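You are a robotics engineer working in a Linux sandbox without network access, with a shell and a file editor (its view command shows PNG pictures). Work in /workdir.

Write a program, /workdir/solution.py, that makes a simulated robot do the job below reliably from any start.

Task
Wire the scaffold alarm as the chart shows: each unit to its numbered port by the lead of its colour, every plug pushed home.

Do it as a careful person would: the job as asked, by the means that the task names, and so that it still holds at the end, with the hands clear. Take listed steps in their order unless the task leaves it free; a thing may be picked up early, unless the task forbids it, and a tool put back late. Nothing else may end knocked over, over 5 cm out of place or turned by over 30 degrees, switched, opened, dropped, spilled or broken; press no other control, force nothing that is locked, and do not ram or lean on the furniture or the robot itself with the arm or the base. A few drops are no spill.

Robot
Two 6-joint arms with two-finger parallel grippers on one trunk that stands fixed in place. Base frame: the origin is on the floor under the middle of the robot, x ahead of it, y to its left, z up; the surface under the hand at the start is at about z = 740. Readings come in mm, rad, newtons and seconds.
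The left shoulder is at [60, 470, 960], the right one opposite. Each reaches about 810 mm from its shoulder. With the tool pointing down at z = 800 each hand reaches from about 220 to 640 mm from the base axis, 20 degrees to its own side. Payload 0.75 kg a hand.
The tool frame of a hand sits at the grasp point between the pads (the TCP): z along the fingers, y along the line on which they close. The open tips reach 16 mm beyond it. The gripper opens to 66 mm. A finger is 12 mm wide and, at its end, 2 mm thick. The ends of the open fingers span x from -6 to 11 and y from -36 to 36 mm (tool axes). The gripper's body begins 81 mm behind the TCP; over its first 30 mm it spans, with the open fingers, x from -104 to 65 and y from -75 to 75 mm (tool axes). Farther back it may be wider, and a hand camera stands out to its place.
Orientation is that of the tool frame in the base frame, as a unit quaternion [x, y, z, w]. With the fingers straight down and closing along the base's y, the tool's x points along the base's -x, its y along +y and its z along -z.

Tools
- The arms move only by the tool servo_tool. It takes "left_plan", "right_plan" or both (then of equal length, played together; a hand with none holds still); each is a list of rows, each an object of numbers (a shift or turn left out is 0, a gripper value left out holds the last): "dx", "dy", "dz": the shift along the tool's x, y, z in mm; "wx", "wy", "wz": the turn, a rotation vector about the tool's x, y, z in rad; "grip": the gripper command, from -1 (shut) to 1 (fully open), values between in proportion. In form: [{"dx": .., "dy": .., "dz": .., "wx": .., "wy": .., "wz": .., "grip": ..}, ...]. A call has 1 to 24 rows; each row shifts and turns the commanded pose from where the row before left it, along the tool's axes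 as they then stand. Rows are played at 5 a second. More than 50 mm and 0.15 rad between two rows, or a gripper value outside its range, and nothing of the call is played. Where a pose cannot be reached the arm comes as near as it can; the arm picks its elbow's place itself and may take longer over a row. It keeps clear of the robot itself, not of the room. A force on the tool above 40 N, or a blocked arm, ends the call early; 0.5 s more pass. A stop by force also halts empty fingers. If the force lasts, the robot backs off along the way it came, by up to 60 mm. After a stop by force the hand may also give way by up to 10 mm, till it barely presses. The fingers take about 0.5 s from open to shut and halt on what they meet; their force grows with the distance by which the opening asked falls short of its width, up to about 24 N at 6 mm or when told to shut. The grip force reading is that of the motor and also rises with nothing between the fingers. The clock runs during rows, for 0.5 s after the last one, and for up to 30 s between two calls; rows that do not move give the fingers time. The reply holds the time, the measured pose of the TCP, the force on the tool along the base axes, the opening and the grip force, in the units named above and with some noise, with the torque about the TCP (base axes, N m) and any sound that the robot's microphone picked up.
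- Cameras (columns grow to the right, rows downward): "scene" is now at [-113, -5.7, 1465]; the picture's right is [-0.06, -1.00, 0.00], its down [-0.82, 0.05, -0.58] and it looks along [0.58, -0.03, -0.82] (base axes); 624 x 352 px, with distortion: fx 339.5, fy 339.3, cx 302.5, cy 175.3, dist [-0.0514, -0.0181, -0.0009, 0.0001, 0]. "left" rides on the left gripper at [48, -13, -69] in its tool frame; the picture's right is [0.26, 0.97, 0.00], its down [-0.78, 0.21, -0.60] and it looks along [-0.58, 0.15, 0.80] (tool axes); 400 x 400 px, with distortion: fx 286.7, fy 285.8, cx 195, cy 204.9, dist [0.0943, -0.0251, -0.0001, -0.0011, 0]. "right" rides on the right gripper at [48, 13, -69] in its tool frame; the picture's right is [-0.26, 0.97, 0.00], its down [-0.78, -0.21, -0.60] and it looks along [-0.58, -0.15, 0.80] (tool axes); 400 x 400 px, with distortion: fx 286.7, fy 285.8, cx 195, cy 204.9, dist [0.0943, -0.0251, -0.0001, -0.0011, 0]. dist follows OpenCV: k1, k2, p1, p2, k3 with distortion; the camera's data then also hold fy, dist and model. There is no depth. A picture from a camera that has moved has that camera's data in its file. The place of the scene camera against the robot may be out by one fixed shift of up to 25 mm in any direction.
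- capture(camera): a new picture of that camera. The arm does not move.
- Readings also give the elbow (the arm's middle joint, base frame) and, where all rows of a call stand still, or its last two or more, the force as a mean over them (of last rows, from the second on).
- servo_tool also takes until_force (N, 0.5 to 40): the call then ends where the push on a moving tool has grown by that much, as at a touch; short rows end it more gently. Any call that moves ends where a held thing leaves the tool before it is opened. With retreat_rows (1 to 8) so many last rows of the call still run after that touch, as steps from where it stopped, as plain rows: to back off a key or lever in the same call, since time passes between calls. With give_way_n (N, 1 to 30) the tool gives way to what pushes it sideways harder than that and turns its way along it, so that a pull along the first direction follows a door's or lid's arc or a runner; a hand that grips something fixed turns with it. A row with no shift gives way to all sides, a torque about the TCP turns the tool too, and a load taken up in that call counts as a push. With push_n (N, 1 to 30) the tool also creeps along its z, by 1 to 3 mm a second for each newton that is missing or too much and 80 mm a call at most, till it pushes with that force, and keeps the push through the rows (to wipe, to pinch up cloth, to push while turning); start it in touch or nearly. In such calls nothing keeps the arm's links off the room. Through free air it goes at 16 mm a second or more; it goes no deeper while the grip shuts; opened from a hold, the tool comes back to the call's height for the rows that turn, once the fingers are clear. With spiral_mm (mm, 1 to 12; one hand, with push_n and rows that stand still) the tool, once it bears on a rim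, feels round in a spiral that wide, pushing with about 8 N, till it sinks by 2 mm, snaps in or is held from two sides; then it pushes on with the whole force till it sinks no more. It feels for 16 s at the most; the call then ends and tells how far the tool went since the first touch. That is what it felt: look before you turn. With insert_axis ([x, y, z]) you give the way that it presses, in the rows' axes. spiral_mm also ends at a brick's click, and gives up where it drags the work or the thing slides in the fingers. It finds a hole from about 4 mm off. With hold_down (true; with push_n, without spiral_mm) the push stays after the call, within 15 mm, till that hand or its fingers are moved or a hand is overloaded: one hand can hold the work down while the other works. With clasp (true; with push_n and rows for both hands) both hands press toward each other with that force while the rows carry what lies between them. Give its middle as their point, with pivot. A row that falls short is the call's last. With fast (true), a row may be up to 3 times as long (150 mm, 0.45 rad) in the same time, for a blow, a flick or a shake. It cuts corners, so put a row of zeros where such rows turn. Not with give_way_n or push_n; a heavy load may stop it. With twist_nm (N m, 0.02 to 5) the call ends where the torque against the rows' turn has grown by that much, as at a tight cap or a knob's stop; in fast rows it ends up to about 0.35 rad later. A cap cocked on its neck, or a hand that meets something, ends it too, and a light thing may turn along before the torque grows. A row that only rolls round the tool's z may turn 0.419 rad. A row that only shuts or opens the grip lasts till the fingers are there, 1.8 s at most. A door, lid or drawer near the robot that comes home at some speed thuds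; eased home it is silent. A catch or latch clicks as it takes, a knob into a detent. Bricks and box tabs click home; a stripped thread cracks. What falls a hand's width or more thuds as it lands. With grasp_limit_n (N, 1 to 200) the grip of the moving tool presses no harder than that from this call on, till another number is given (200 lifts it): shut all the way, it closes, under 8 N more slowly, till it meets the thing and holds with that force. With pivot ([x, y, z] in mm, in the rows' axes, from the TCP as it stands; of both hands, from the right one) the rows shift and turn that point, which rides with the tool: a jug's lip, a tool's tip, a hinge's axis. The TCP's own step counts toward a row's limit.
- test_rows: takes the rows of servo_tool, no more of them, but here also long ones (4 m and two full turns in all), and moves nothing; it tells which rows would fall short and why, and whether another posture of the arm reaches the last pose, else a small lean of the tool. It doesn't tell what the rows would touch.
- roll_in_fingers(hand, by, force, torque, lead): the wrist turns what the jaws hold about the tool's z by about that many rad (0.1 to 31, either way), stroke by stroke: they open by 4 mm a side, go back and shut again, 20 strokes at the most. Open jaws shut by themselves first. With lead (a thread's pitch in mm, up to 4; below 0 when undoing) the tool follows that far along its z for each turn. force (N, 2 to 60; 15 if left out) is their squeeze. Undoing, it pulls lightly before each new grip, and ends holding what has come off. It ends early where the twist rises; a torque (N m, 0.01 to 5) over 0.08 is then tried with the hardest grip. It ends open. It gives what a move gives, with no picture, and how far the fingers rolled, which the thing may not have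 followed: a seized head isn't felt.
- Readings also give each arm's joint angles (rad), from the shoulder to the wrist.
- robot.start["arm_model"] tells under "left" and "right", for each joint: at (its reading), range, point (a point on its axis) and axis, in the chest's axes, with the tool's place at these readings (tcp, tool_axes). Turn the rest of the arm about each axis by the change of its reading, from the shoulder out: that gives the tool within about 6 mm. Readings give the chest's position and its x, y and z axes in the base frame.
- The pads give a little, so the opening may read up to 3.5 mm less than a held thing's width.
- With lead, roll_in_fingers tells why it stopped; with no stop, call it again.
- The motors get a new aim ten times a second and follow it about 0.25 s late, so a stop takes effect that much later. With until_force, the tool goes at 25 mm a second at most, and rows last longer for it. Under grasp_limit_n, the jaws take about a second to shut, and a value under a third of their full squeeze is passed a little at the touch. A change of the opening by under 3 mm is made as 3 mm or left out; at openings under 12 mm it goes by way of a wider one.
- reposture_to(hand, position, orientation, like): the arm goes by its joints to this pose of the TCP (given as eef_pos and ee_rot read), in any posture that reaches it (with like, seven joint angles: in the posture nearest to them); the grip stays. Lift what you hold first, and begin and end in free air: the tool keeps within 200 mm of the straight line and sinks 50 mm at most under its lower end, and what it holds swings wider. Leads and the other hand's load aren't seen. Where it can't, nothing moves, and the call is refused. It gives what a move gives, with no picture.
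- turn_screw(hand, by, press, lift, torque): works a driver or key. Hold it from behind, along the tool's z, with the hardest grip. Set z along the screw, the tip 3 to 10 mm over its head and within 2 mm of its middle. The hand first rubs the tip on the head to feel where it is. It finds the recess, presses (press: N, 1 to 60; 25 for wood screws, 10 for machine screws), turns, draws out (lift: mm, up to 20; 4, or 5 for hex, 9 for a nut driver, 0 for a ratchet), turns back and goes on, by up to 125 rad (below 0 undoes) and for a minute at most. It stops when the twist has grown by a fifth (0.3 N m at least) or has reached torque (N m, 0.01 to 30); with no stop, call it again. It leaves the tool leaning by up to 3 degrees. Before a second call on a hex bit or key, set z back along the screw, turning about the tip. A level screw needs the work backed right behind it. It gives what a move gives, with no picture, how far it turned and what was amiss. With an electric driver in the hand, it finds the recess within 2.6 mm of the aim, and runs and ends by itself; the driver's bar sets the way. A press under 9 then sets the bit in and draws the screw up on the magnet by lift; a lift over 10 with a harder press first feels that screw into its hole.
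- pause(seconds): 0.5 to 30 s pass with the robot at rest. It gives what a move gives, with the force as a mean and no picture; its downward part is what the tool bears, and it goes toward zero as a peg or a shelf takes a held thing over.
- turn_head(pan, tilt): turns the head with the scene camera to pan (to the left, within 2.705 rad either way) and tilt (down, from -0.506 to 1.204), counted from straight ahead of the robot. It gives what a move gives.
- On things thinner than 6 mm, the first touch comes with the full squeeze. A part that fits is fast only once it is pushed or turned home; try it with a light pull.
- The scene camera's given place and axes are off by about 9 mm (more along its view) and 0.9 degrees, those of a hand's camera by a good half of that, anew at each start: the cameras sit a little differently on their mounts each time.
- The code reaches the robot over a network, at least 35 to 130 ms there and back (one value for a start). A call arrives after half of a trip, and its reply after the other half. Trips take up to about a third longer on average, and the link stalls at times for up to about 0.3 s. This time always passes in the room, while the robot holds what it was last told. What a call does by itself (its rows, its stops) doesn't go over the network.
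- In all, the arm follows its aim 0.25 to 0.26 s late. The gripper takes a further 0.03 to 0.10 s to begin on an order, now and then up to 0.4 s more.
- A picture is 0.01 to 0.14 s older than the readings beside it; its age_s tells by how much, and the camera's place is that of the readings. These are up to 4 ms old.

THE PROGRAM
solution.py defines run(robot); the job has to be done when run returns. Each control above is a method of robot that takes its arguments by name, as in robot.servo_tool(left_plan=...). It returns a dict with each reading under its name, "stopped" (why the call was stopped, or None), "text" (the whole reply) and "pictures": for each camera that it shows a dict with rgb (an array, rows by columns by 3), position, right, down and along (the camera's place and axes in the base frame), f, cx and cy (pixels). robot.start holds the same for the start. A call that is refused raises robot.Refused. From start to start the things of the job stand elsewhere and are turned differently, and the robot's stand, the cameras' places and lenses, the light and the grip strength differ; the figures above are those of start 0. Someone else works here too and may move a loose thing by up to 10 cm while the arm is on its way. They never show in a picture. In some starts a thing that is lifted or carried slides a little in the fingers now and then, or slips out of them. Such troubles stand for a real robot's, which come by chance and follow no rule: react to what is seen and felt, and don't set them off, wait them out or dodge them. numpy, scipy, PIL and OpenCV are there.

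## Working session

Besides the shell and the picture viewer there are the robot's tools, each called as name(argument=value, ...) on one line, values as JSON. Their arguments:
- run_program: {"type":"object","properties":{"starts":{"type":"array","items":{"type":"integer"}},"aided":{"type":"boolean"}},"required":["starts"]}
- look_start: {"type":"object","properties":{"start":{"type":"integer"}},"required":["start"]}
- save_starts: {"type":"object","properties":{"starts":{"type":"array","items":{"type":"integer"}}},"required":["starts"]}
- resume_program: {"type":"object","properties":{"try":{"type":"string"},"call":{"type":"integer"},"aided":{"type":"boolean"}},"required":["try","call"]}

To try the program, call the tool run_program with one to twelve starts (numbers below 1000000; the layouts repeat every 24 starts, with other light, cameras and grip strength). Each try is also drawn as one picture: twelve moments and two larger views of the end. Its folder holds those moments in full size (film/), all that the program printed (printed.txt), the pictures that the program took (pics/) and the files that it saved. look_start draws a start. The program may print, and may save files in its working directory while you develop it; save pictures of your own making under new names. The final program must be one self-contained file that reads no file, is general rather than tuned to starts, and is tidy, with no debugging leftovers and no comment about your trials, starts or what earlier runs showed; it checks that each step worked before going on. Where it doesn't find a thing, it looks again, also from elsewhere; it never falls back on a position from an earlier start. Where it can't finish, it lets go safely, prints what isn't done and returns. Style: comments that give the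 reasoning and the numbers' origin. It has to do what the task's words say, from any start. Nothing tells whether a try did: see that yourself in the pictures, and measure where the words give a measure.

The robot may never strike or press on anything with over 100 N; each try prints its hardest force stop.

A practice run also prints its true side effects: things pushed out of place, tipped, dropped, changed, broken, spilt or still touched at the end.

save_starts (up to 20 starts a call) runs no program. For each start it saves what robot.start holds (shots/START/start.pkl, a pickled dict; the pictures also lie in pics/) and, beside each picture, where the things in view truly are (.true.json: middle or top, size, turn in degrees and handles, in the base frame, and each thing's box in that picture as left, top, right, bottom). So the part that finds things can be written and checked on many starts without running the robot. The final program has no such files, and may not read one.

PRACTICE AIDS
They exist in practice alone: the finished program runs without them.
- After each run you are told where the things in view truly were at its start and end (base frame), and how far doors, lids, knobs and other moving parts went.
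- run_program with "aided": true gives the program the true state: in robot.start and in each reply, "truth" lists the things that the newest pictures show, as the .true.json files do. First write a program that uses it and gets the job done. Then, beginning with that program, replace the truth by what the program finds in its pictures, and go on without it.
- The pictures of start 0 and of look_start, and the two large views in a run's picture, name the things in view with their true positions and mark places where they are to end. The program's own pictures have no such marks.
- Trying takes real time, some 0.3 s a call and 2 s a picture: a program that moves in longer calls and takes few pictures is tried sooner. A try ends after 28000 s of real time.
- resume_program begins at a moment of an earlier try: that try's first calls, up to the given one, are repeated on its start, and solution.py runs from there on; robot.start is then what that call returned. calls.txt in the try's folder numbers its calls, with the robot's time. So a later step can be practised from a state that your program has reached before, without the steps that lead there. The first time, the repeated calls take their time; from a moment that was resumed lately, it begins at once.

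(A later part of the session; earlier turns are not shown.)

```bash
cd /workdir && cat src/g_job.py
```

```text
# ---------------------------------------------------------------------------------------------
# The job

TABLE_Z = 740.0

# Poses for the left hand (the right one's are mirrored).  The first looks at the units from a safe
# height; the others see sockets from many sides, which is what tells the wrist's errors apart.
CALIBRATION_POSES = [(-170, 290, 190, 0, 0.2, 0), (-120, 350, 120, -0.6, 0.35, 0), (-95, 285, 75, 0, 0.35, 0),
                     (-120, 190, 130, 0.65, 0.35, 0), (-95, 100, 70, 0, 0.45, 0), (-100, 10, 80, 0, 0.45, -0.2),
                     (-120, 170, 115, -0.8, 0.35, 0)]
# Looking along the row from 170 mm up, a picture shows the table's whole depth and 200 mm of its length.
SWEEP_POSES = [(-140, y, 170, -np.pi / 2, 0, 0) for y in (130, 280, 430, 590)]

# A socket's funnel catches a pin 1.7 mm off.  After a miss these offsets in y and z are tried; the
# camera tells the pin's height less well than its place to the side.
PECKS = [(0, 0), (0, 2), (0, -2), (2, 0), (-2, 0), (0, 0), (0, 4.2), (0, -4.2)]
# The pin's depth and the force, step by step.  It slides in freely for 3 mm and snaps at 5 to 25 N;
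# the last steps also overcome the joints' friction.
PUSHES = [(2, 0), (4, 3), (5, 7), (6, 12), (7, 18), (8, 24), (9, 30), (9, 38), (9, 46)]
# The cords of finished leads arch up to 80 mm over the table; a plug is carried over them.
CARRY_HEIGHT = 105.0
# A lead takes two attempts if all goes well, and is left after this many.
MOST_ATTEMPTS = 14


class Job:
    def __init__(self, robot):
        self.robot = robot
        self.calibration = Calibration(TABLE_Z)
        self.bench = Bench(self.calibration)
        self.arms = [Arm(robot, index, self.calibration) for index in (0, 1)]
        # The arm that is over the table, and the plug that it holds, in tool axes.
        self.busy = None
        self.held = None
        self.attempts = dict.fromkeys(CHART, 0)
        self.failures = dict.fromkeys(SOCKETS, 0)
        # The forces at which plugs have snapped in so far.
        self.snaps = []

    # -- getting about

    def park(self, arm):
        """Put a hand up in front of its shoulder, out of the head camera's view of the row."""
        origin, site = self.calibration.site()
        pose = np.r_[(np.array([300, 400 * arm.side, TABLE_Z + 260]) - origin) @ site, 0, 0, 0]
        way = way_to(arm, self.bench, pose, 130, arm.opening) if arm is self.busy else [pose]
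        arm.move(*(way or [shifted(arm.pose(), 100 * Z), pose]), step=45)
        self.busy = None

    def travel(self, arm, goal, height, opening=None, step=40.0):
        """Only one arm is over the table at a time."""
        if self.busy not in (None, arm):
            self.park(self.busy)
        self.busy = arm
        way = way_to(arm, self.bench, goal, height, max(arm.opening, opening or 0))
        if way is None:
            raise Failed(f"no clear way for the {arm.name} hand")
        arm.move(*way, step=step, opening=opening)

    def visit(self, arm, pose):
        """Take the open hand to about this pose for a look; False if it can't go there."""
        pose = arm.easiest(pose, np.arange(0, 150, 20), np.arange(-0.3, 0.31, 0.1), np.arange(0, 0.5, 0.1))
        if pose is None or self.bench.clearance(pose[None], 66.0)[0] < 8:
            return False
        try:
            self.travel(arm, pose, 70, 66.0)
        except Failed as failure:
            print("Another view is needed:", failure)
            return False
        return True

    # -- looking

    def locate_row(self):
        for arm in self.arms:
            self.park(arm)
        for pan, tilt in ((0.0, 0.85), (0.3, 0.75), (-0.3, 0.75), (0.0, 1.0)):
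            self.robot.turn_head(pan=pan, tilt=tilt)
            row, quality = find_row(View(self.robot.capture(camera="scene")["pictures"]["scene"]), TABLE_Z)
            print('row', row, quality)  #dbg
            if quality > 0.5:
                return self.calibration.set_row(*row)
        raise Failed("the row of units was not found")

    def calibrate(self, arm):
        """Sight sockets from all calibration poses; if they don't fit together, begin anew a little aside."""
        for aside in (0 * X, -20 * X - 35 * Y + 10 * Z, -10 * X + 35 * Y + 20 * Z):
            values, sightings, counted = self.calibration.values.copy(), list(self.calibration.sightings), 0
            for pose in CALIBRATION_POSES:
                if self.visit(arm, arm.mirrored(shifted(pose, aside))):
                    view = arm.look()
                    if counted < 2 and align_row(view) < 0.45:
                        continue
                    sockets = find_sockets(view, SOCKETS, 12)
                    self.calibration.add(arm, arm.joints, view, sockets)
                    counted += len(sockets)
            print('calibrated', arm.name, counted, round(self.calibration.miss, 2), self.calibration.values[:4], np.concatenate(self.calibration.of(arm)) * ([1e3] * 6 + [1] * 3 + [1e3] * 3))  #dbg
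            if counted >= 10 and self.calibration.miss < 0.8:
                return
            self.calibration.values, self.calibration.sightings = values, sightings
        raise Failed(f"the {arm.name} arm could not be calibrated")

    def observe(self, arm, least=CLEAR_LIKENESS):
        view = arm.look()
        view.paint = paint_maps(view)
        self.bench.take_in(view, least)
        return view

    def survey(self, spot, yaw, least=CLEAR_LIKENESS):
        """A view along yaw with spot between the open fingers, from the nearer hand that can give one."""
        pose = np.r_[spot[:2] - 90 * frame(yaw)[:2, 0], 140, yaw, 0, 0]
        for arm in sorted(self.arms, key=lambda arm: np.linalg.norm(arm.from_shoulder(pose)) - 150 * (arm is self.busy)):
            if self.visit(arm, pose):
                return self.observe(arm, least)
        return None

    def search(self, colour):
        """Look for a lead's missing plugs: where one should be, then from other sides and farther
        off, then again for anything faintly like one, and at last everywhere."""
        spots = grid([-60, -180], np.arange(-540, 541, 180))
        for end in self.bench.seated.intersection(CHART[colour]):
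            spots = spots[np.linalg.norm(spots - SOCKETS[end][:2], axis=1) < LEAD_LENGTH + 90]
        for least, count in ((CLEAR_LIKENESS, 12), (FAINT_LIKENESS, 3), (CLEAR_LIKENESS - 0.07, 3 * len(spots))):
            done = set()
            while self.bench.missing(colour) and len(done) < count:
                trace = self.bench.trace(colour)
                views = {(*spot, yaw) for spot in (trace.place[:2], *spots) for yaw in (-np.pi / 2, 0.0, np.pi / 2)}
                view = min(views - done, key=lambda view: np.linalg.norm(view[:2] - trace.place[:2]) + 80 * abs(wrap(view[2] - trace.yaw)))
                done.add(view)
                self.survey(np.array(view[:2]), view[2], least)
                print('   search', colour, np.round(view, 1), least, [(p.place[:2].round().tolist(), round(np.degrees(p.yaw)), round(float(p.likeness), 2)) for p in self.bench.loose[colour]])  #dbg
        if self.bench.missing(colour):
            # What the fingers once missed may have been a plug after all.
            self.bench.phantoms = []

    def inspect(self):
        """Look at every filled socket, and reopen those that are seen to be empty or not pushed home."""
        unsure = {socket: [] for socket in self.bench.seated}
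        for socket in sorted(unsure, key=lambda socket: -self.busy.side * SOCKETS[socket][1]):
            # Seen along the row, a gap at the face lies across the picture.
            inward = -np.copysign(np.pi / 2, SOCKETS[socket][1] + self.calibration.values[1])
            for yaw, ahead in ((inward, 0), (inward, 70), (inward / 2, 0), (0.0, 0)):
                view = self.survey(SOCKETS[socket] - 55 * X - ahead * frame(yaw)[:, 0], yaw) if socket in unsure else None
                for other, (plug, gap) in socket_gaps(view, self.bench.seated).items() if view else ():
                    print('   inspect', other, round(float(plug.likeness), 2), round(-plug.place[0] - BODY_HALF[0], 1), round(gap, 1))  #dbg
                    if other in unsure:
                        unsure[other].append((plug, gap))
                        gaps = [gap for plug, gap in unsure[other] if plug.likeness > FAINT_LIKENESS]
                        # Half the limit will do from one picture.
                        if gaps and np.median(gaps) < HOME_GAP * min(len(gaps) / 2 + 0.1, 1):
                            del unsure[other]
        for socket, sights in unsure.items():
            plug, gap = max(sights, key=lambda sight: sight[0].likeness, default=(None, 0))
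            # An empty socket scores under 0.2.  Where pictures leave it open, the snap is trusted.
            if plug and (plug.likeness < 0.3 or plug.likeness > FAINT_LIKENESS and gap > HOME_GAP):
                print(f"The plug in {socket} is not home.")
                self.bench.reopen(socket, plug)

    # -- handling

    def options(self, plug, socket):
        """The ways to deal with a plug, the best first.  After failures the order is shaken up, so
        that the same thing isn't tried again."""
        options = options_for(self.arms, self.bench, plug, socket)
        shake = np.random.default_rng(self.failures[socket]).random(len(options)) * min(self.failures[socket], 3) * 0.4
        options = [option._replace(cost=option.cost + more + 0.15 * (option.arm is not self.busy)) for option, more in zip(options, shake)]
        return sorted(options, key=lambda option: option.cost)

    def approach(self, plug, socket):
        """Go over a plug and look at it from close by, till the best way to take it begins where
        the hand is.  Gives the plug as it lies now, and that way."""
        looked = None
        for _ in range(4):
            for option in self.options(plug, socket)[:25]:
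                hover = option.arm.unwound(hover_poses(option.grasp[None])[0])
                change = hover - option.arm.pose()
                if looked is not option.arm or np.linalg.norm(change[:3]) > 25 or abs(change[3]) > 0.45:
                    break
                if option.arm.may_go(option.grasp):
                    return plug, option
                print('   may not', np.degrees(option.grasp[4:]).round())  #dbg
            else:
                raise Failed(f"the {plug.colour} plug can't be taken where it lies")
            print('PLUG', plug.colour, socket, plug.place.round(), round(np.degrees(plug.yaw)), round(float(plug.likeness), 2), option.arm.name, 'cost', round(option.cost, 2), 'yaw, tilt, roll', np.degrees(option.grasp[3:]).round(), 'rest', option.rest)  #dbg
            self.travel(option.arm, hover, 65, WAY_OPENING)
            looked = option.arm
            # Only this view counts now.
            plug.likeness = 0.0
            self.observe(looked)
            near = [seen for seen in self.bench.loose[plug.colour] if seen is not plug and np.linalg.norm(seen.place - plug.place) < 60]
            if plug in self.bench.loose[plug.colour]:
                self.bench.lose(plug)
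            if not near:
                raise Failed(f"the {plug.colour} plug is no longer where it was")
            plug = min(near, key=lambda seen: np.linalg.norm(seen.place - plug.place))
            print('   seen', plug.place.round(1), round(np.degrees(plug.yaw)), round(float(plug.likeness), 2), plug.axes[2].round(2))  #dbg
        raise Failed(f"the {plug.colour} plug doesn't show clearly")

    def descend(self, arm, down, on_table):
        """Lower the fingers round a plug, to a light touch if it lies on the table.  Gives the height
        at which the readings then put their tips."""
        arm.move(shifted(down, 30 * Z), opening=GRASP_OPENING, step=20)
        for height in (17, 21, 17, 21, 17):
            arm.move(shifted(down, height * Z), step=8)
            off = (arm.pose() - down)[:3] @ frame(down[3])
            print('   above', height, off.round(1))  #dbg
            if height == 17 and np.all(np.abs(off[:2]) < [4, 2.5]):
                break
        free = arm.force()[2]
        for gap in (8, 3, -1, -4) if on_table else (8, 3, 0):
            arm.move(shifted(down, gap * Z), step=8, free=gap > 5)
            height, load = arm.pose()[2] - down[2], arm.force()[2] - free
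            print('   down', gap, ((arm.pose() - down)[:3] @ frame(down[3])).round(1), round(load))  #dbg
            if gap < 5 and height > gap + 1.5 and load > 3.5:
                break
        # Fingers that rub hard on the table jam as they close.
        if load > 8:
            arm.relax()
        return height

    def pick(self, arm, plug, grasp, attempt):
        """Take a plug a little behind its middle, which keeps the fingers off the face; after a
        failure somewhere else, as a cord or a neighbour may be in the way."""
        on_table = plug.place[2] < 20
        down = shifted(grasp, frame(plug.yaw)[:, 0] * (-2, -6, 2)[attempt % 3])
        height = self.descend(arm, down, on_table)
        # On a cord the tips stop at 4 mm, on a plug at 12.
        if height > 7.5:
            raise Failed(f"the fingers didn't get down beside the {plug.colour} plug")
        self.bench.forget(plug)
        arm.grip(0.0)
        # Where the tips touch the table, the height that is read for them is the readings' error.
        error = height if on_table and abs(height) < 3 else 0.0
        if arm.opening > HELD_WIDTHS[1]:
            # A cord beside the plug is caught too: close again above it.
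            print('   width', arm.opening)  #dbg
            arm.grip(GRASP_OPENING)
            arm.move(shifted(down, 12 * Z), step=8, free=False)
            arm.move(shifted(down, (5 + error) * Z), step=8, free=False)
            arm.grip(0.0)
        print('   width', arm.opening, 'F', arm.force().round())  #dbg
        if not HELD_WIDTHS[0] < arm.opening < HELD_WIDTHS[1]:
            if arm.opening < 8:
                self.bench.phantoms.append(plug)
            self.bench.lose(plug)
            raise Failed(f"the fingers didn't close on the {plug.colour} plug")
        # Closing has centred the plug between the fingers and squared it up with them.
        turned = np.pi * (np.cos(plug.yaw - grasp[3]) < 0)
        place = Plug(plug.colour, plug.place + error * Z, plug.axes).within(*arm.tool()).place * [1, 0, 1]
        self.held = Plug(plug.colour, place, hand_axes(0.0, arm.pose()[4]).T @ frame(turned))
        if not on_table:
            arm.move(shifted(arm.pose(), -25 * X), step=8, free=False)

    def check_held(self, arm):
        if arm.opening < HELD_WIDTHS[0]:
            raise Failed(f"the {self.held.colour} plug has slipped out")

    def pin_pose(self, socket, angles, depth, aside=(0, 0)):
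        """The pose with this tilt and roll that puts the held plug's pin that deep in socket."""
        axes = hand_axes(0.0, *angles)
        return np.r_[SOCKETS[socket] + np.r_[depth, aside] - axes @ (self.held.pin() - GRIP_POINT), 0.0, angles]

    def pin_place(self, arm, socket):
        return self.held.on(*arm.tool()).pin() - SOCKETS[socket]

    def pin_angles(self, arm, socket):
        """The tilt and roll for pushing the held plug into socket: level, or nearly so."""
        along = self.held.axes[:, 0]
        slants = np.radians([0, -2, 2, -4, 4, -7, 7])
        tilts = np.arctan2(along[2], -along[0]) + slants
        rolls, costs = insert_options(arm, self.bench, socket, tilts)
        costs += (slants / 0.04) ** 2
        behind, _, above = (GRIP_POINT - self.held.place) @ self.held.axes * [-1, 1, 1]
        if not (np.isfinite(costs.min()) and -5 < behind < 14 and above < 10):
            raise Failed(f"the {self.held.colour} plug sits badly in the fingers")
        return tilts[costs.argmin()], rolls[costs.argmin()]

    def push(self, arm, socket, angles, aside, most):
        """Lead the pin to the socket and push it along its axis, up to the given force, till it snaps.
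        Gives "home", "missed" or "jammed"."""
        # Coming on in even steps keeps each joint on one side of its play.
        for _ in range(3):
            for depth in (-12, -6, -2):
                arm.move(self.pin_pose(socket, angles, depth, aside), step=8, free=depth < -3)
            print('   near', aside, self.pin_place(arm, socket).round(1))  #dbg
            if np.linalg.norm(self.pin_place(arm, socket)[1:] - aside) < 1.7:
                break
        lag = arm.joints_for(self.pin_pose(socket, angles, -2, aside)[None])[0] - arm.aim
        free = arm.force()  #dbg

        def press(depth, force):
            try:
                arm.press(self.pin_pose(socket, angles, depth, aside), lag, self.held.place, force * X)
            except Failed:
                # With the joints' friction in the reading, a firm push may end at the robot's 40 N.
                self.check_held(arm)
            print('   push', depth, force, self.pin_place(arm, socket).round(1), (arm.force() - free).round(), arm.sounds, (arm.reply["stopped"] or "")[:70])  #dbg
            return self.pin_place(arm, socket)[0]

        arm.heard("snap")
        depths = []
        for depth, force in (step for step in PUSHES if step[1] <= most):
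            depths.append(press(depth, force))
            if arm.heard("snap"):
                self.snaps.append(force)
                press(PIN_LENGTH, min(force, 15))
                return "home"
            # In the hole the first three steps gain 2 mm or more, on the face next to nothing.
            if len(depths) == 3 and depths[2] - depths[0] < 1.3:
                return "missed"
        return "jammed"

    def bring(self, arm, socket):
        """Carry the held plug to a socket from above, so that it shoves no cord ahead of it."""
        self.travel(arm, self.pin_pose(socket, self.pin_angles(arm, socket), -17), CARRY_HEIGHT, step=30)

    def shed(self, arm, socket):
        """Rid the plug's front of a cord that it may have brought along: back away till the cord has
        sprung back, come again from above, and wipe down the face past the socket."""
        angles = self.pin_angles(arm, socket)
        arm.move(self.pin_pose(socket, angles, -80), step=20)
        arm.look()  #dbg
        self.bring(arm, socket)
        arm.look()  #dbg
        wipe = np.array([self.pin_pose(socket, angles, depth, (0, z)) for depth, z in ((-17, 16), (-5, 16), (-5, -9), (-24, -9), (-17, 0))])
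        if self.bench.clearance(wipe, arm.opening).min() > 2:
            arm.move(*wipe, step=12, free=False)

    def insert(self, arm, socket):
        self.bring(arm, socket)
        if socket in self.bench.proud:
            self.shed(arm, socket)
        self.bench.tried.add(socket)
        self.bench.proud.discard(socket)
        pecks, jams = list(PECKS), 0
        while pecks and jams < 4:
            self.check_held(arm)
            guess = self.held  #dbg
            self.held = fit_held(arm.look(0.0), self.held.on(*arm.tool())).within(*arm.tool())
            print('   held', arm.opening, 'pin', ((self.held.pin() - guess.pin()) @ guess.axes).round(1), 'pitch', round(np.degrees(np.arcsin(self.held.axes[:, 0] @ guess.axes[:, 2]))), round(float(self.held.likeness), 2), 'grip', ((GRIP_POINT - self.held.place) @ self.held.axes).round(1)); note(self.held, guess, socket)  #dbg
            angles = self.pin_angles(arm, socket)
            # A hard push would snap the plug in even on a cord, so at first it gets what most others took.
            usual = len(self.snaps) > 1 and not jams
            outcome = self.push(arm, socket, angles, pecks[0], max(np.percentile(self.snaps, 75), 12) if usual else np.inf)
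            print('   ' + outcome, np.degrees(angles).round())  #dbg
            arm.relax()
            if outcome == "home":
                self.bench.seated.add(socket)
                self.held = None
                return self.release(arm, -X)
            arm.move(self.pin_pose(socket, angles, -8), self.pin_pose(socket, angles, -17), step=8, free=False)
            if outcome == "jammed":
                jams += 1
                if usual:
                    self.shed(arm, socket)
            if outcome == "missed" or jams == 3:
                pecks.pop(0)
        raise Failed(f"the {self.held.colour} plug didn't go into {socket}")

    def release(self, arm, away):
        """Open, and draw the fingers out along their own plane before leaving in the given direction."""
        if self.held:
            self.bench.lose(self.held.on(*arm.tool()))
            self.held = None
        arm.grip(RELEASE_OPENING)
        pose = arm.pose()
        up = frame(pose[3], 0.0, pose[5])[:, 2]
        arm.move(shifted(pose, 20 * up + 8 * away), shifted(pose, 20 * up + 40 * away + 20 * Z), step=15)

    def put_down(self, arm, rest):
        axes = hand_axes(*rest[3:])
        lowest = min((self.held.corners() - GRIP_POINT) @ axes[2])
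        rest = np.r_[rest[:2], max(rest[2], -lowest) + 1, rest[3:]]
        self.travel(arm, shifted(rest, 14 * Z), 45, step=25)
        arm.move(rest, step=8, free=False)
        print('   put down', self.held.on(*arm.tool()).place.round())  #dbg
        self.release(arm, 0 * X)

    def let_go(self, socket):
        """After a failure: lay down what is held, open the hand and lift it clear."""
        arm = self.busy
        try:
            if self.held and arm.opening > HELD_WIDTHS[0]:
                turned = np.pi * (self.held.axes[0, 0] > 0)
                spots = resting_spots(self.arms, self.bench, self.held.on(*arm.tool()), socket)
                rest, cost = resting_pose(arm, self.bench, spots, turned, np.arcsin(self.held.axes[2, 0] * np.cos(turned)))
                pose = arm.pose()
                self.put_down(arm, rest if np.isfinite(cost) else np.r_[min(pose[0], -85), pose[1], 7, pose[3:5], 0])
        except Failed as failure:
            print("Letting go where the hand is:", failure)
        try:
            if self.held or arm and arm.pose()[2] < 45:
                self.release(arm, -X * (arm.pose()[0] > -60))
        except Failed as failure:
            print("The hand is not clear yet:", failure)

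    # -- the order of work

    def next_lead(self):
        """A lead's second end follows its first.  Else the lead nearest the row goes first, so that
        none is dragged over another, unless its port would bar the way to the next one."""
        def cost(colour):
            sockets = self.bench.open_sockets(colour)
            nearness = np.mean([plug.place[0] for plug in self.bench.loose[colour] or [self.bench.trace(colour)]])
            barring = sum(hindrance(self.arms, self.bench, socket) for socket in sockets if socket in PORT_Y)
            return 500 * len(sockets) - nearness + 150 * barring + 200 * max(sum(self.failures[socket] for socket in sockets) - 1, 0)

        leads = [colour for colour in CHART if self.bench.open_sockets(colour) and self.attempts[colour] < MOST_ATTEMPTS]
        return min(leads, key=cost) if leads else None

    def next_end(self, colour):
        """The easier of a lead's loose plugs, and its socket: left plug to left socket, right to right."""
        plugs = sorted(self.bench.loose[colour], key=lambda plug: plug.place[1])
        sockets = sorted(self.bench.open_sockets(colour), key=lambda socket: SOCKETS[socket][1])
        if len(plugs) == 1:
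            sockets.sort(key=lambda socket: np.linalg.norm(SOCKETS[socket] - plugs[0].place))

        def cost(plug, socket):
            # A stiff cord would shove the other plug, who knows where, as its ends come together.
            shove = sum(max(np.linalg.norm(twin.place - plug.place) - np.linalg.norm(twin.place - SOCKETS[socket]), 0) for twin in plugs)
            return self.failures[socket] + shove / 80 + min([option.cost for option in self.options(plug, socket)], default=50)

        return min(zip(plugs, sockets), key=lambda end: cost(*end))

    def connect(self, colour):
        """Bring one plug of this lead a step on: into its socket, or to where it can be taken there from."""
        socket = self.bench.open_sockets(colour)[0]
        self.attempts[colour] += 1
        try:
            self.search(colour)
            if not self.bench.open_sockets(colour):
                return
            if not self.bench.loose[colour]:
                # Three such searches are enough.
                self.attempts[colour] += MOST_ATTEMPTS // 3
                raise Failed(f"no {colour} plug is to be seen")
            plug, socket = self.next_end(colour)
            plug, option = self.approach(plug, socket)
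            self.pick(option.arm, plug, option.grasp, self.failures[socket])
            if option.rest is None:
                self.bench.tow(colour, SOCKETS[socket] - 36 * X)
                self.insert(option.arm, socket)
            else:
                self.bench.tow(colour, option.rest)
                self.put_down(option.arm, option.rest)
        except Failed as failure:
            print("Trying again:", failure)
            self.failures[socket] += 1
            self.let_go(socket)

    def prepare(self):
        self.locate_row()
        for arm in self.arms if self.calibration.values[1] > 0 else self.arms[::-1]:
            self.calibrate(arm)
            for pose in SWEEP_POSES:
                if self.visit(arm, arm.mirrored(pose)):
                    self.observe(arm)
        print('swept', {c: [(p.place[:2].round().tolist(), round(np.degrees(p.yaw)), round(float(p.likeness), 2)) for p in ps] for c, ps in self.bench.loose.items()})  #dbg
        for colour in CHART:
            if not self.bench.loose[colour]:
                self.search(colour)

    def wire(self):
        """Plug in all leads, then look them over, and mend what a tug on a cord has undone."""
        for _ in range(4):
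            while colour := self.next_lead():
                self.connect(colour)
            self.inspect()
            if not self.next_lead():
                break


def run(robot):
    job = Job(robot)
    try:
        job.prepare()
        job.wire()
    except (Failed, robot.Refused) as failure:
        print("Giving up:", failure)
    try:
        if job.held:
            job.let_go(CHART[job.held.colour][0])
        if job.busy:
            job.park(job.busy)
    except (Failed, robot.Refused) as failure:
        print("The hand could not be put away:", failure)
    missing = [f"{colour} into {socket}" for colour in CHART for socket in job.bench.open_sockets(colour)]
    print("Not done: " + ", ".join(missing) if missing else "All sixteen plugs are home.")
```

```bash
cd /workdir && cat src/d_plugs.py
```

```text
# ---------------------------------------------------------------------------------------------
# Plugs in the hand cameras' pictures

# Hue, its tolerance (degrees) and saturation of the coloured plastics, with the table taken as grey.
HUES = {"red": (1, 11, 1.0), "orange": (21, 11, 0.95), "yellow": (50, 16, 0.85),
        "green": (136, 32, 0.55), "blue": (221, 24, 0.75), "purple": (274, 24, 0.45)}

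# The body's twelve edges: the axis each runs along, and the signs of the two faces that meet in it.
EDGE_SIGNS = np.array([np.roll([0, a, b], k) for k in range(3) for a in (-1, 1) for b in (-1, 1)], float)
EDGE_WAYS = 1 - np.abs(EDGE_SIGNS)
EDGE_ROUNDING = 1.5
BOOT_PROBES, PIN_PROBES = np.linspace(-21.5, -15, 4), np.linspace(15, 20, 3)
# A plug in clear view scores 0.75 or more, one under a cord or in shade 0.5 or more; a bend of cord
# can reach 0.6.
CLEAR_LIKENESS, FAINT_LIKENESS = 0.62, 0.48
# Plugs that are home show level to 0.3 mm.  One on a pinched cord stands 1.5 mm proud, and one that
# hasn't snapped in 3 mm or more.
HOME_GAP = 1.0


def paint_maps(view):
    """For each lead's colour, how much each pixel looks like it, from 0 to 1."""
    pixels = view.pixels(grid(np.arange(-250, -10, 5), np.arange(-540, 541, 5), [0]))
    table = sample(view.rgb, pixels)[sample(view.clear, pixels) > 0.99]
    grey = np.median(table if len(table) > 30 else view.rgb[view.clear > 0.99], axis=0)
    red, green, blue = np.moveaxis(cv2.GaussianBlur(view.rgb, (0, 0), 0.6) / grey, -1, 0)
    a, b, light = red - (green + blue) / 2, (green - blue) * 0.866, (red + green + blue) / 3
    hue, saturation = np.arctan2(b, a), np.hypot(a, b) / (light + 0.1)
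    maps = {name: np.minimum(saturation / full, 1) * np.exp(-(wrap(hue - np.radians(own)) / np.radians(width)) ** 4)
            for name, (own, width, full) in HUES.items()}
    # White plastic is 1.0 to 1.6 times as bright as the table, black 0.15 to 0.45 times, and the
    # shade round any plug 0.55 to 0.8 times.
    maps["white"] = np.clip((light - 0.8) / 0.55, 0, 1) * np.clip(2 - saturation / 0.17, 0, 1)
    maps["black"] = np.clip((0.62 - np.maximum(np.maximum(red, green), blue)) / 0.26, 0, 1) * np.clip(2 - saturation / 0.3, 0, 1)
    maps["light"] = maps["white"] - maps["black"]
    return {name: np.float32(image) for name, image in maps.items()}


def unit(vectors):
    return vectors / (np.linalg.norm(vectors, axis=-1, keepdims=True) + 1e-9)


class Silhouettes:
    """How n plugs with these places and axes would show in a view.  Points are in a plug's axes."""

    def __init__(self, view, places, axes):
        self.view, self.places, self.axes = view, places, axes
        self.eye = (view.place - places)[:, None] @ axes
        pixel = np.linalg.norm(self.eye, axis=-1).mean() / view.focal[0]
        # An outline is probed from both sides, near for sharpness and farther off for reach.
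        self.offsets = np.array([-1, 1])[:, None] * max(0.4, 1.2 * pixel) * np.array([1, min(2.5, 1 + 1.25 / pixel)])

    def look(self, image, points):
        """The image's values at n sets of points, and how far each is in clear view."""
        points = np.broadcast_to(points, (len(self.places),) + points.shape[1:])
        placed = points.reshape(len(points), -1, 3) @ self.axes.transpose(0, 2, 1) + self.places[:, None]
        pixels = self.view.pixels(placed).reshape(points.shape[:-1] + (2,))
        return sample(image, pixels), sample(self.view.clear, pixels)

    def step(self, image, points, outward):
        """The image's value just inside the outline less that just outside, and how clear the view is."""
        values, seen = self.look(image, points[..., None, None, :] + outward[..., None, None, :] * self.offsets[..., None])
        return values[:, :, :, 0] - values[:, :, :, 1], seen.min(3)

    def body(self):
        """Five points on each edge of the body, their outward ways, and each edge's share of the outline."""
        core = BODY_HALF - EDGE_ROUNDING
        middles = EDGE_SIGNS * core
        sight = unit(self.eye - middles)
        across = np.cross(EDGE_WAYS, sight)
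        outward = unit(across) * np.sign((across * EDGE_SIGNS).sum(-1, keepdims=True))
        along = (EDGE_WAYS * core)[:, None] * np.linspace(-0.9, 0.9, 5)[:, None]
        # An edge is on the outline when just one of its faces is turned to the camera.
        shares = ((sight * EDGE_SIGNS > 0).sum(-1) == 1) * (EDGE_WAYS @ core) * np.linalg.norm(across, axis=-1)
        return (middles + outward * EDGE_ROUNDING)[:, :, None] + along, outward[:, :, None], shares

    def boot(self):
        """Points on both flanks of the boot, and their outward ways."""
        radii = np.interp(BOOT_PROBES, [BOOT_END, -BODY_HALF[0]], BOOT_RADII[::-1])
        outward = unit(np.cross(X, self.eye))[:, :, None] * np.array([-1, 1])[:, None, None]
        return np.outer(BOOT_PROBES, X) + outward * radii[:, None], outward

    def collar(self):
        """Points on the arc in which the boot meets the body, and their outward ways."""
        angles = np.arctan2(self.eye[..., 2], self.eye[..., 1])[..., None] + np.linspace(-1, 1, 5)
        outward = np.stack([0 * angles, np.cos(angles), np.sin(angles)], -1)
        return outward * BOOT_RADII[0] - X * BODY_HALF[0], outward

    def shown(self, along):
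        """How far points on the axis are clear of the body, which hides its farther end."""
        slope = np.abs(self.eye[:, :, 1:]).max(-1) / np.maximum((along - self.eye[:, :, 0]) * np.sign(along), 1e-3)
        return np.clip((slope * (np.abs(along) - BODY_HALF[0]) - 4.5) / 2, 0.02, 1)


def plug_likeness(view, colour, places, axes):
    """How well plugs of that colour at n places and axes explain the picture: about 1 at best.
    The colour should fill the body and end at its outline, and the boot should be dark."""
    plugs = Silhouettes(view, places, axes)

    def mean(values, seen, weights):
        """A weighted mean in which what is hidden counts as half right."""
        weights = np.broadcast_to(weights, values.shape).reshape(len(places), -1)
        return ((values * seen + 0.35 * (1 - seen)).reshape(weights.shape) * weights).sum(1) / (weights.sum(1) + 1e-6)

    def brightness(along):
        values, seen = plugs.look(view.paint["light"], np.outer(along, X)[None])
        return (values * seen * plugs.shown(along)).sum(1) / (plugs.shown(along).sum(1) + 0.5)

    points, outward, shares = plugs.body()
    outline = mean(*plugs.step(view.paint[colour], points, outward), shares[..., None, None])
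    filling = mean(*plugs.look(view.paint[colour], grid([-5, 0, 5, 9], [-3, 3], [-1, 4])[None]), 1.0)
    # The dark boot and the bright pin tell the ends apart.
    boot = mean(*plugs.step(view.paint["black"], *plugs.boot()), plugs.shown(BOOT_PROBES)[:, None, :, None])
    ends = brightness(PIN_PROBES) - brightness(BOOT_PROBES)
    return 0.65 * outline + 0.15 * filling + 0.15 * boot + 0.12 * ends


class Plug:
    """A plug as last seen: the middle of its body, its axes (x towards the pin) and the likeness."""

    def __init__(self, colour, place, axes, likeness=0.0):
        self.colour, self.place, self.axes, self.likeness = colour, place, axes, likeness
        self.yaw = np.arctan2(axes[1, 0], axes[0, 0])

    def corners(self):
        return self.place + corners([-BODY_HALF, BODY_HALF]) @ self.axes.T

    def pin(self):
        return self.place + PIN_TIP * self.axes[:, 0]

    def on(self, place, axes):
        """This plug, given in the axes of a tool that has this place and these axes."""
        return Plug(self.colour, place + axes @ self.place, axes @ self.axes, self.likeness)

    def within(self, place, axes):
        """The reverse of on."""
        return self.on(-place @ axes, axes.T)


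def overlap(plug, other):
    """Whether two sightings are of one plug: its middle may be mistaken by a body's length."""
    return plug.colour == other.colour and np.linalg.norm(plug.place - other.place) < 2 * BODY_HALF[0] + 1


def lying(values):
    """Places and axes of plugs from x, y, yaw, pitch, roll and their clearance over the table."""
    axes = frame(values[:, 2]) @ Rotation.from_euler("YX", values[:, 3:5] * [-1, 1]).as_matrix()
    height = np.abs(axes[:, 2]) @ (BODY_HALF - EDGE_ROUNDING) + EDGE_ROUNDING + np.abs(values[:, 5])
    return np.column_stack([values[:, :2], height]), axes


def fit_lying(view, colour, spot):
    """The plug that best explains the picture near spot.  Most lie flat; a cord under one lifts
    or tips it, which is only believed where it fits clearly better."""
    def score(values):
        return plug_likeness(view, colour, *lying(values)) - np.abs(values[:, 3:]) @ [0.3, 0.15, 0.012]

    near = np.arange(-6, 7, 4)
    tries = grid(spot[0] + near, spot[1] + near, np.arange(0, 6.28, 0.35), [0], [0], [0])
    values = score(tries)
    if values.max() < 0.3:
        return None
    # The body looks the same from both ends, so both ways round are tried.
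    other_way = np.cos(tries[:, 2] - tries[values.argmax(), 2]) < 0
    best, _ = max((climb(score, tries[start], [2.5, 2.5, 0.15, 0.05, 0.1, 0.5], 6, 120)
                   for start in (values.argmax(), (values * other_way).argmax())), key=lambda fit: fit[1])
    places, axes = lying(best[None])
    return Plug(colour, places[0], axes[0], plug_likeness(view, colour, places, axes)[0])


def sight_range(view):
    """How far off plugs are told well: seen from 33 degrees above, and 9 pixels wide."""
    return min(1.85 * view.place[2], 410.0)


def find_lying(view, colour, least):
    """The plugs of that colour that lie on the table within sight."""
    pitch, farthest = 1.5, sight_range(view)
    xs, ys = np.arange(TABLE_EDGE - 40, 80, pitch), view.place[1] + np.arange(-0.85 * farthest, 0.85 * farthest, pitch)
    points = grid(xs, ys, [7]).reshape(len(xs), -1, 3)
    pixels = view.pixels(points)
    flat = sample(view.paint[colour], pixels)

    def opened(width):
        return cv2.morphologyEx(flat, cv2.MORPH_OPEN, cv2.getStructuringElement(cv2.MORPH_ELLIPSE, (int(width / pitch) | 1,) * 2))

    # What is wider than a cord and narrower than two bodies, and lies on the table.
    blobs = cv2.GaussianBlur((opened(8) - opened(30)) * sample(view.clear, pixels), (0, 0), 4 / pitch)
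    blobs[(np.linalg.norm(points - view.place, axis=-1) > farthest) | (points[..., 0] < TABLE_EDGE)
          | ((points[..., 0] > -8) & (np.abs(points[..., 1]) < BOARD_HALF))] = 0
    found = []
    for _ in range(5):
        peak = np.unravel_index(blobs.argmax(), blobs.shape)
        if blobs[peak] < 0.25:
            break
        plug = fit_lying(view, colour, points[peak])
        blobs[np.linalg.norm(points - points[peak], axis=-1) < 14] = 0
        if plug and plug.likeness > least and plug.place[0] > TABLE_EDGE + 2:
            found.append(plug)
    return [plug for plug in found if not any(other.likeness > plug.likeness and overlap(plug, other) for other in found)]


def fit_held(view, plug):
    """Where a plug between the fingers is, given a guess.  In the fingers' shade colours mislead,
    so any sharp change along the outline counts."""
    image = np.log(cv2.GaussianBlur(view.rgb, (0, 0), 0.7) + 25)
    image = 2 * image - 1.2 * image.mean(2, keepdims=True)
    # How far a guess is usually out, along the plug's own axes and in pitch; a slip adds much more.
    doubt = np.array([2.5, 1.0, 1.2, 0.07])

    def placed(values):
        return plug.place + values[:, :3] @ plug.axes.T, plug.axes @ frame(0.0, values[:, 3])

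    def likeness(values):
        plugs = Silhouettes(view, *placed(values))

        def edges(points, outward):
            return np.tanh(np.linalg.norm(plugs.step(image, points, outward)[0].mean(2), axis=-1) / 0.7) @ [0.65, 0.35]

        points, outward, shares = plugs.body()
        shares = np.minimum(shares, 5.0)
        body = (edges(points, outward) * shares).sum(1) / shares.sum(1)
        return 0.65 * body + 0.15 * edges(*plugs.boot()).mean(1) + 0.2 * edges(*plugs.collar())[:, 0]

    def score(values):
        return likeness(values) - 0.05 * np.log1p(((values / doubt) ** 2).sum(1))

    slips = grid(np.arange(-10.5, 11, 1.5), [-1, 0, 1], np.arange(-7, 7.5, 1.0), np.arange(-0.42, 0.45, 0.07))
    starts = slips[np.argsort(-np.concatenate([score(part) for part in np.array_split(slips, 8)]))[:2]]
    best, _ = max((climb(score, start, 0.5 * doubt, 6, 200) for start in (np.zeros(4), *starts)), key=lambda fit: fit[1])
    places, axes = placed(best[None])
    return Plug(plug.colour, places[0], axes[0], likeness(best[None])[0])


def seated_box(socket):
    return [SOCKETS[socket] + [BOOT_END - BODY_HALF[0], -7.5, -7.5], SOCKETS[socket] + [0, 7.5, 7.5]]


def see_socket(view, socket):
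    """The plug of the right colour that best explains the picture at a socket, home or part way
    out; None if the picture doesn't show that place well."""
    if view.shows(corners(seated_box(socket))) < 0.7 or np.linalg.norm(view.place - SOCKETS[socket]) > 350:
        return None
    colour = next(colour for colour, sockets in CHART.items() if socket in sockets)

    def placed(values):
        return SOCKETS[socket] + values[:, :3] - X * BODY_HALF[0], frame(0.0, 0.0, values[:, 3])

    def score(values):
        return plug_likeness(view, colour, *placed(values)) - 0.01 * (values[:, 1:3] ** 2).sum(1) - 0.003 * np.abs(values[:, 0])

    tries = grid(np.arange(-8, 2, 1.0), [-1, 0, 1], [0], np.arange(-0.75, 0.8, 0.15))
    places, axes = placed(climb(score, tries[score(tries).argmax()], [1, 0.7, 0.7, 0.12], 5, 120)[0][None])
    return Plug(colour, places[0], axes[0], plug_likeness(view, colour, places, axes)[0])


def face_gap(plug):
    return -plug.place[0] - BODY_HALF[0]


def socket_gaps(view, sockets):
    """For those of the sockets that show, the plug in each and its gap at the face.  A view is out by
    up to 1.5 mm as a whole, so a gap is counted from the level of the other plugs in it."""
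    plugs = {socket: plug for socket in sockets if (plug := see_socket(view, socket))}
    sights = {}
    for socket, plug in plugs.items():
        level = [face_gap(other) for other in plugs.values() if other is not plug and other.likeness > CLEAR_LIKENESS]
        sights[socket] = plug, face_gap(plug) - np.median(level + [0.0] * (len(level) < 2))
    return sights
```

```bash
cd /workdir && cat dev/g.sh; cat dev/mock.py; cat dev/snap.py; cat dev/wrap.py; ls runs | tail -20
```

```text
#!/bin/bash
# g.sh RUN FROM TO [all]
if [ -z "$4" ]; then grep -v -e "  down [83] " -e "  down -1" -e "push [24567] " /workdir/runs/$1*/dbg.txt; else cat /workdir/runs/$1*/dbg.txt; fi | awk -F'[][]' -v a=$2 -v b=$3 '($2>=a && $2<=b)' | sed 's/the force on the tool passed.*/40N/; s/yaw, tilt, roll/ytr/; s/ rest None//' | cut -c1-150
# kinematic mock: exercises the planning code without pictures
exec(open('dev/lib.py').read())
def note(*a): pass
_p=print
def print(*a):
    if VERB or not str(a[0]).startswith(' '): _p(*a)
VERB=len(sys.argv)>2
class Mock:
    class Refused(Exception): pass
    def __init__(s,start): s.start=start;s.rows=0
    def test_rows(s,**k): return dict(text='ok')
def play(self,aims,opening=None):
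    self.robot.rows+=len(self.rows_to(aims))+3
    self.aim=np.array(aims[-1]);self.joints=self.aim.copy()
    if opening is not None:
        if opening==0:
            p=self.pose();c=min(W,key=lambda q:np.linalg.norm(q.place-p[:3]));opening=12.
            assert np.linalg.norm(c.place-p[:3])<15;W.remove(c);self.c=c
        elif self.opening==12 and job.held is None and not getattr(self,'snapped',0):
            W.append(Plug(self.c.colour,np.r_[self.pose()[:2],6.2],frame(self.pose()[3]),.9))
        self.opening=opening;self.snapped=0
Arm.play=play
Arm.lags_at=lambda s,p:np.zeros((2,6))
Arm.force=lambda s:np.zeros(3)
def press(self,pose,lag,point,force):
    self.play([self.joints_for(pose[None])[0]])
    if force[0]>=18 and not FAIL: self.sounds+='snap';self.snapped=1
Arm.press=press;FAIL=0
Arm.look=lambda s,m=0:None
fit_held=lambda v,p:p
def observe(self,arm,least=0):
    p=arm.pose();c=p[:2]+60*frame(p[3])[:2,0]
    for q in W:
        if np.linalg.norm(q.place[:2]-c)<130:
            self.bench.loose[q.colour]=([Plug(q.colour,q.place.copy(),q.axes,.9)]+[o for o in self.bench.loose[q.colour] if not overlap(o,q)])[:len(self.bench.open_sockets(q.colour))]
            t=self.bench.traces[q.colour]
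            while len(t)>self.bench.missing(q.colour): t.remove(min(t,key=lambda u:np.linalg.norm(u.place-q.place)))
    return 1
see_socket=lambda v,s:Plug('red',SOCKETS[s]-13*X,np.eye(3),.9)
for r in sys.argv[1].split(','):
    L=load('010_start'+r);V=views(L);L['start']['stopped']=None
    job=Job(Mock(L['start']));job.calibration.values=L['views'][-1]['cal'];t=time.time()
    for i in list(range(7,15))+list(range(22,30)):
        v=V[i];v.paint=paint_maps(v);job.bench.take_in(v,0.58)
    W=[Plug(p.colour,p.place.copy(),p.axes,.9) for p in sum(job.bench.loose.values(),[])]
    job.observe=lambda *a:observe(job,*a)
    print('START',r,len(W),job.calibration.values[:4]);t=time.time()
    for a in job.arms: job.park(a)
    job.wire();job.park(job.busy)
    print('left',set(SOCKETS)-job.bench.seated,'rows',job.robot.rows,time.time()-t)
"""usage: snap.py RUN CALL 'code using job' -> solution.py that resumes the job's state after that call"""
import sys,os,pickle,base64,glob,subprocess,cv2,numpy as np
run,N,code=sys.argv[1],int(sys.argv[2]),sys.argv[3]
d=glob.glob(f'/workdir/runs/{run}*')[0]
cache=f'{d}/snap{N}.pkl'
if not os.path.exists(cache):
    L=pickle.load(open(d+'/log.pkl','rb'))
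    for n,k,r in L['calls']:
        for p in (r.get('pictures') or {}).values(): p['rgb']=cv2.imdecode(p['rgb'],1)
    os.chdir('/tmp')
    G={'OFFLINE':True}
    exec(open(d+'/solution.py').read(),G)
    jobs=[];init=G['Job'].__init__
    def grab(s,r): jobs.append(s);init(s,r)
    G['Job'].__init__=grab
    class Stop(BaseException): pass
    aims={}
    class R:
        start=L['start'];i=0
        class Refused(Exception): pass
        def __getattr__(s,n):
            def f(**k):
                if s.i>=N: raise Stop
                m,kk,r=L['calls'][s.i];s.i+=1
                assert m==n,(s.i,m,n)
                for a in jobs[0].arms: aims[a.name]=a.aim.copy()
                return r
            return f
    try: G['run'](R())
    except Stop: pass
    j=jobs[0];P=lambda p:p and (p.colour,p.place,p.axes,float(p.likeness))
    st=dict(L['start']);st['pictures']={k:{**p,'rgb':np.zeros((2,2,3))} for k,p in st['pictures'].items()}
    S=dict(start=st,cal=j.calibration.values,arms=[(aims[a.name],a.lags,{k:v for k,v in a.reply.items() if k!='pictures'}) for a in j.arms],
           busy=j.busy and j.busy.index,held=P(j.held),seated=j.bench.seated,tried=j.bench.tried,
           loose={c:[P(p) for p in ps] for c,ps in j.bench.loose.items()},traces={c:[P(p) for p in ps] for c,ps in j.bench.traces.items()},
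           attempts=j.attempts,failures=j.failures,snaps=getattr(j,'snaps',[24,24,18,24]))
    pickle.dump(S,open(cache,'wb'))
blob=base64.b64encode(open(cache,'rb').read()).decode()
open('/tmp/resume.py','w').write(f'''
import pickle, base64
_S = pickle.loads(base64.b64decode("{blob}"))
def _prepare(job):
    job.calibration.values = _S['cal']
    for arm, (aim, lags, reply) in zip(job.arms, _S['arms']):
        arm.read(reply); arm.aim, arm.lags, arm.sounds = aim, lags, ''
    job.busy = None if _S['busy'] is None else job.arms[_S['busy']]
    job.held = _S['held'] and Plug(*_S['held'])
    job.bench.seated, job.bench.tried, job.attempts, job.failures, job.snaps = _S['seated'], _S['tried'], _S['attempts'], _S['failures'], _S['snaps']
    job.bench.loose = {{c: [Plug(*p) for p in ps] for c, ps in _S['loose'].items()}}
    job.bench.traces = {{c: [Plug(*p) for p in ps] for c, ps in _S['traces'].items()}}
    arm = job.busy
    exec({code!r}, globals(), locals())
Job.prepare = _prepare
_init = Job.__init__
def _resumed(job, robot):
    robot.start = _S['start']; _init(job, robot)
Job.__init__ = _resumed
''')
subprocess.run(['/workdir/build.sh','dev','/tmp/resume.py'])


# ---- development logging
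import pickle, time
np.set_printoptions(precision=2, suppress=True, linewidth=170)
_VIEWS, _CALLS = [], []
_run, _look = run, Arm.look
def _logged_look(self, *a, **k):
    v = _look(self, *a, **k)
    _VIEWS.append(dict(call=len(_CALLS), arm=self.name, place=v.place.copy(), axes=v.axes.copy(), tool=self.tool(), opening=self.opening,
                       joints=self.joints.copy(), cal=self.calibration.values.copy(), pose=self.pose()))
    return v
Arm.look = _logged_look
class _Proxy:
    def __init__(s, r): s._r = r; s.start = r.start; s.Refused = r.Refused
    def __getattr__(s, n):
        f = getattr(s._r, n)
        def g(**k):
            r = f(**k); _CALLS.append((n, k, r)); return r
        return g
_print = print
_DBG = open('dbg.txt', 'w', buffering=1)
def print(*a, **k):
    _print(f'[{len(_CALLS)}]', *a, **k, file=_DBG)
    if isinstance(a[0], str) and a[0][:1].isupper() and a[0] != 'PLUG' or a[0] == 'cpu': _print(f'[{len(_CALLS)}]', *[str(x)[:110] for x in a], **k)
def note(held, guess, socket):
    _VIEWS[-1].update(held=(held.colour, held.place, held.axes), guess=(guess.place, guess.axes), socket=socket)
def run(robot):
    t = time.process_time()
    try: _run(_Proxy(robot))
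    except Exception:
        import traceback; traceback.print_exc(file=_DBG); raise
    finally:
        print('cpu', round(time.process_time() - t), 'pics', len(_VIEWS))
        if not globals().get('OFFLINE'):
            import io
            for n, k, r in _CALLS:
                for p in (r.get('pictures') or {}).values():
                    p['rgb'] = cv2.imencode('.png', np.asarray(p['rgb'], np.uint8))[1]
            pickle.dump(dict(start=robot.start, calls=_CALLS, views=_VIEWS), open('log.pkl', 'wb'))
010_start42
010_start47
011_start39
012_start39
013_start108
013_start112
013_start114
013_start118
013_start120
013_start121
013_start123
013_start127
014_start112
015_start112
016_start145
016_start146
016_start150
016_start162
016_start163
016_start166
```

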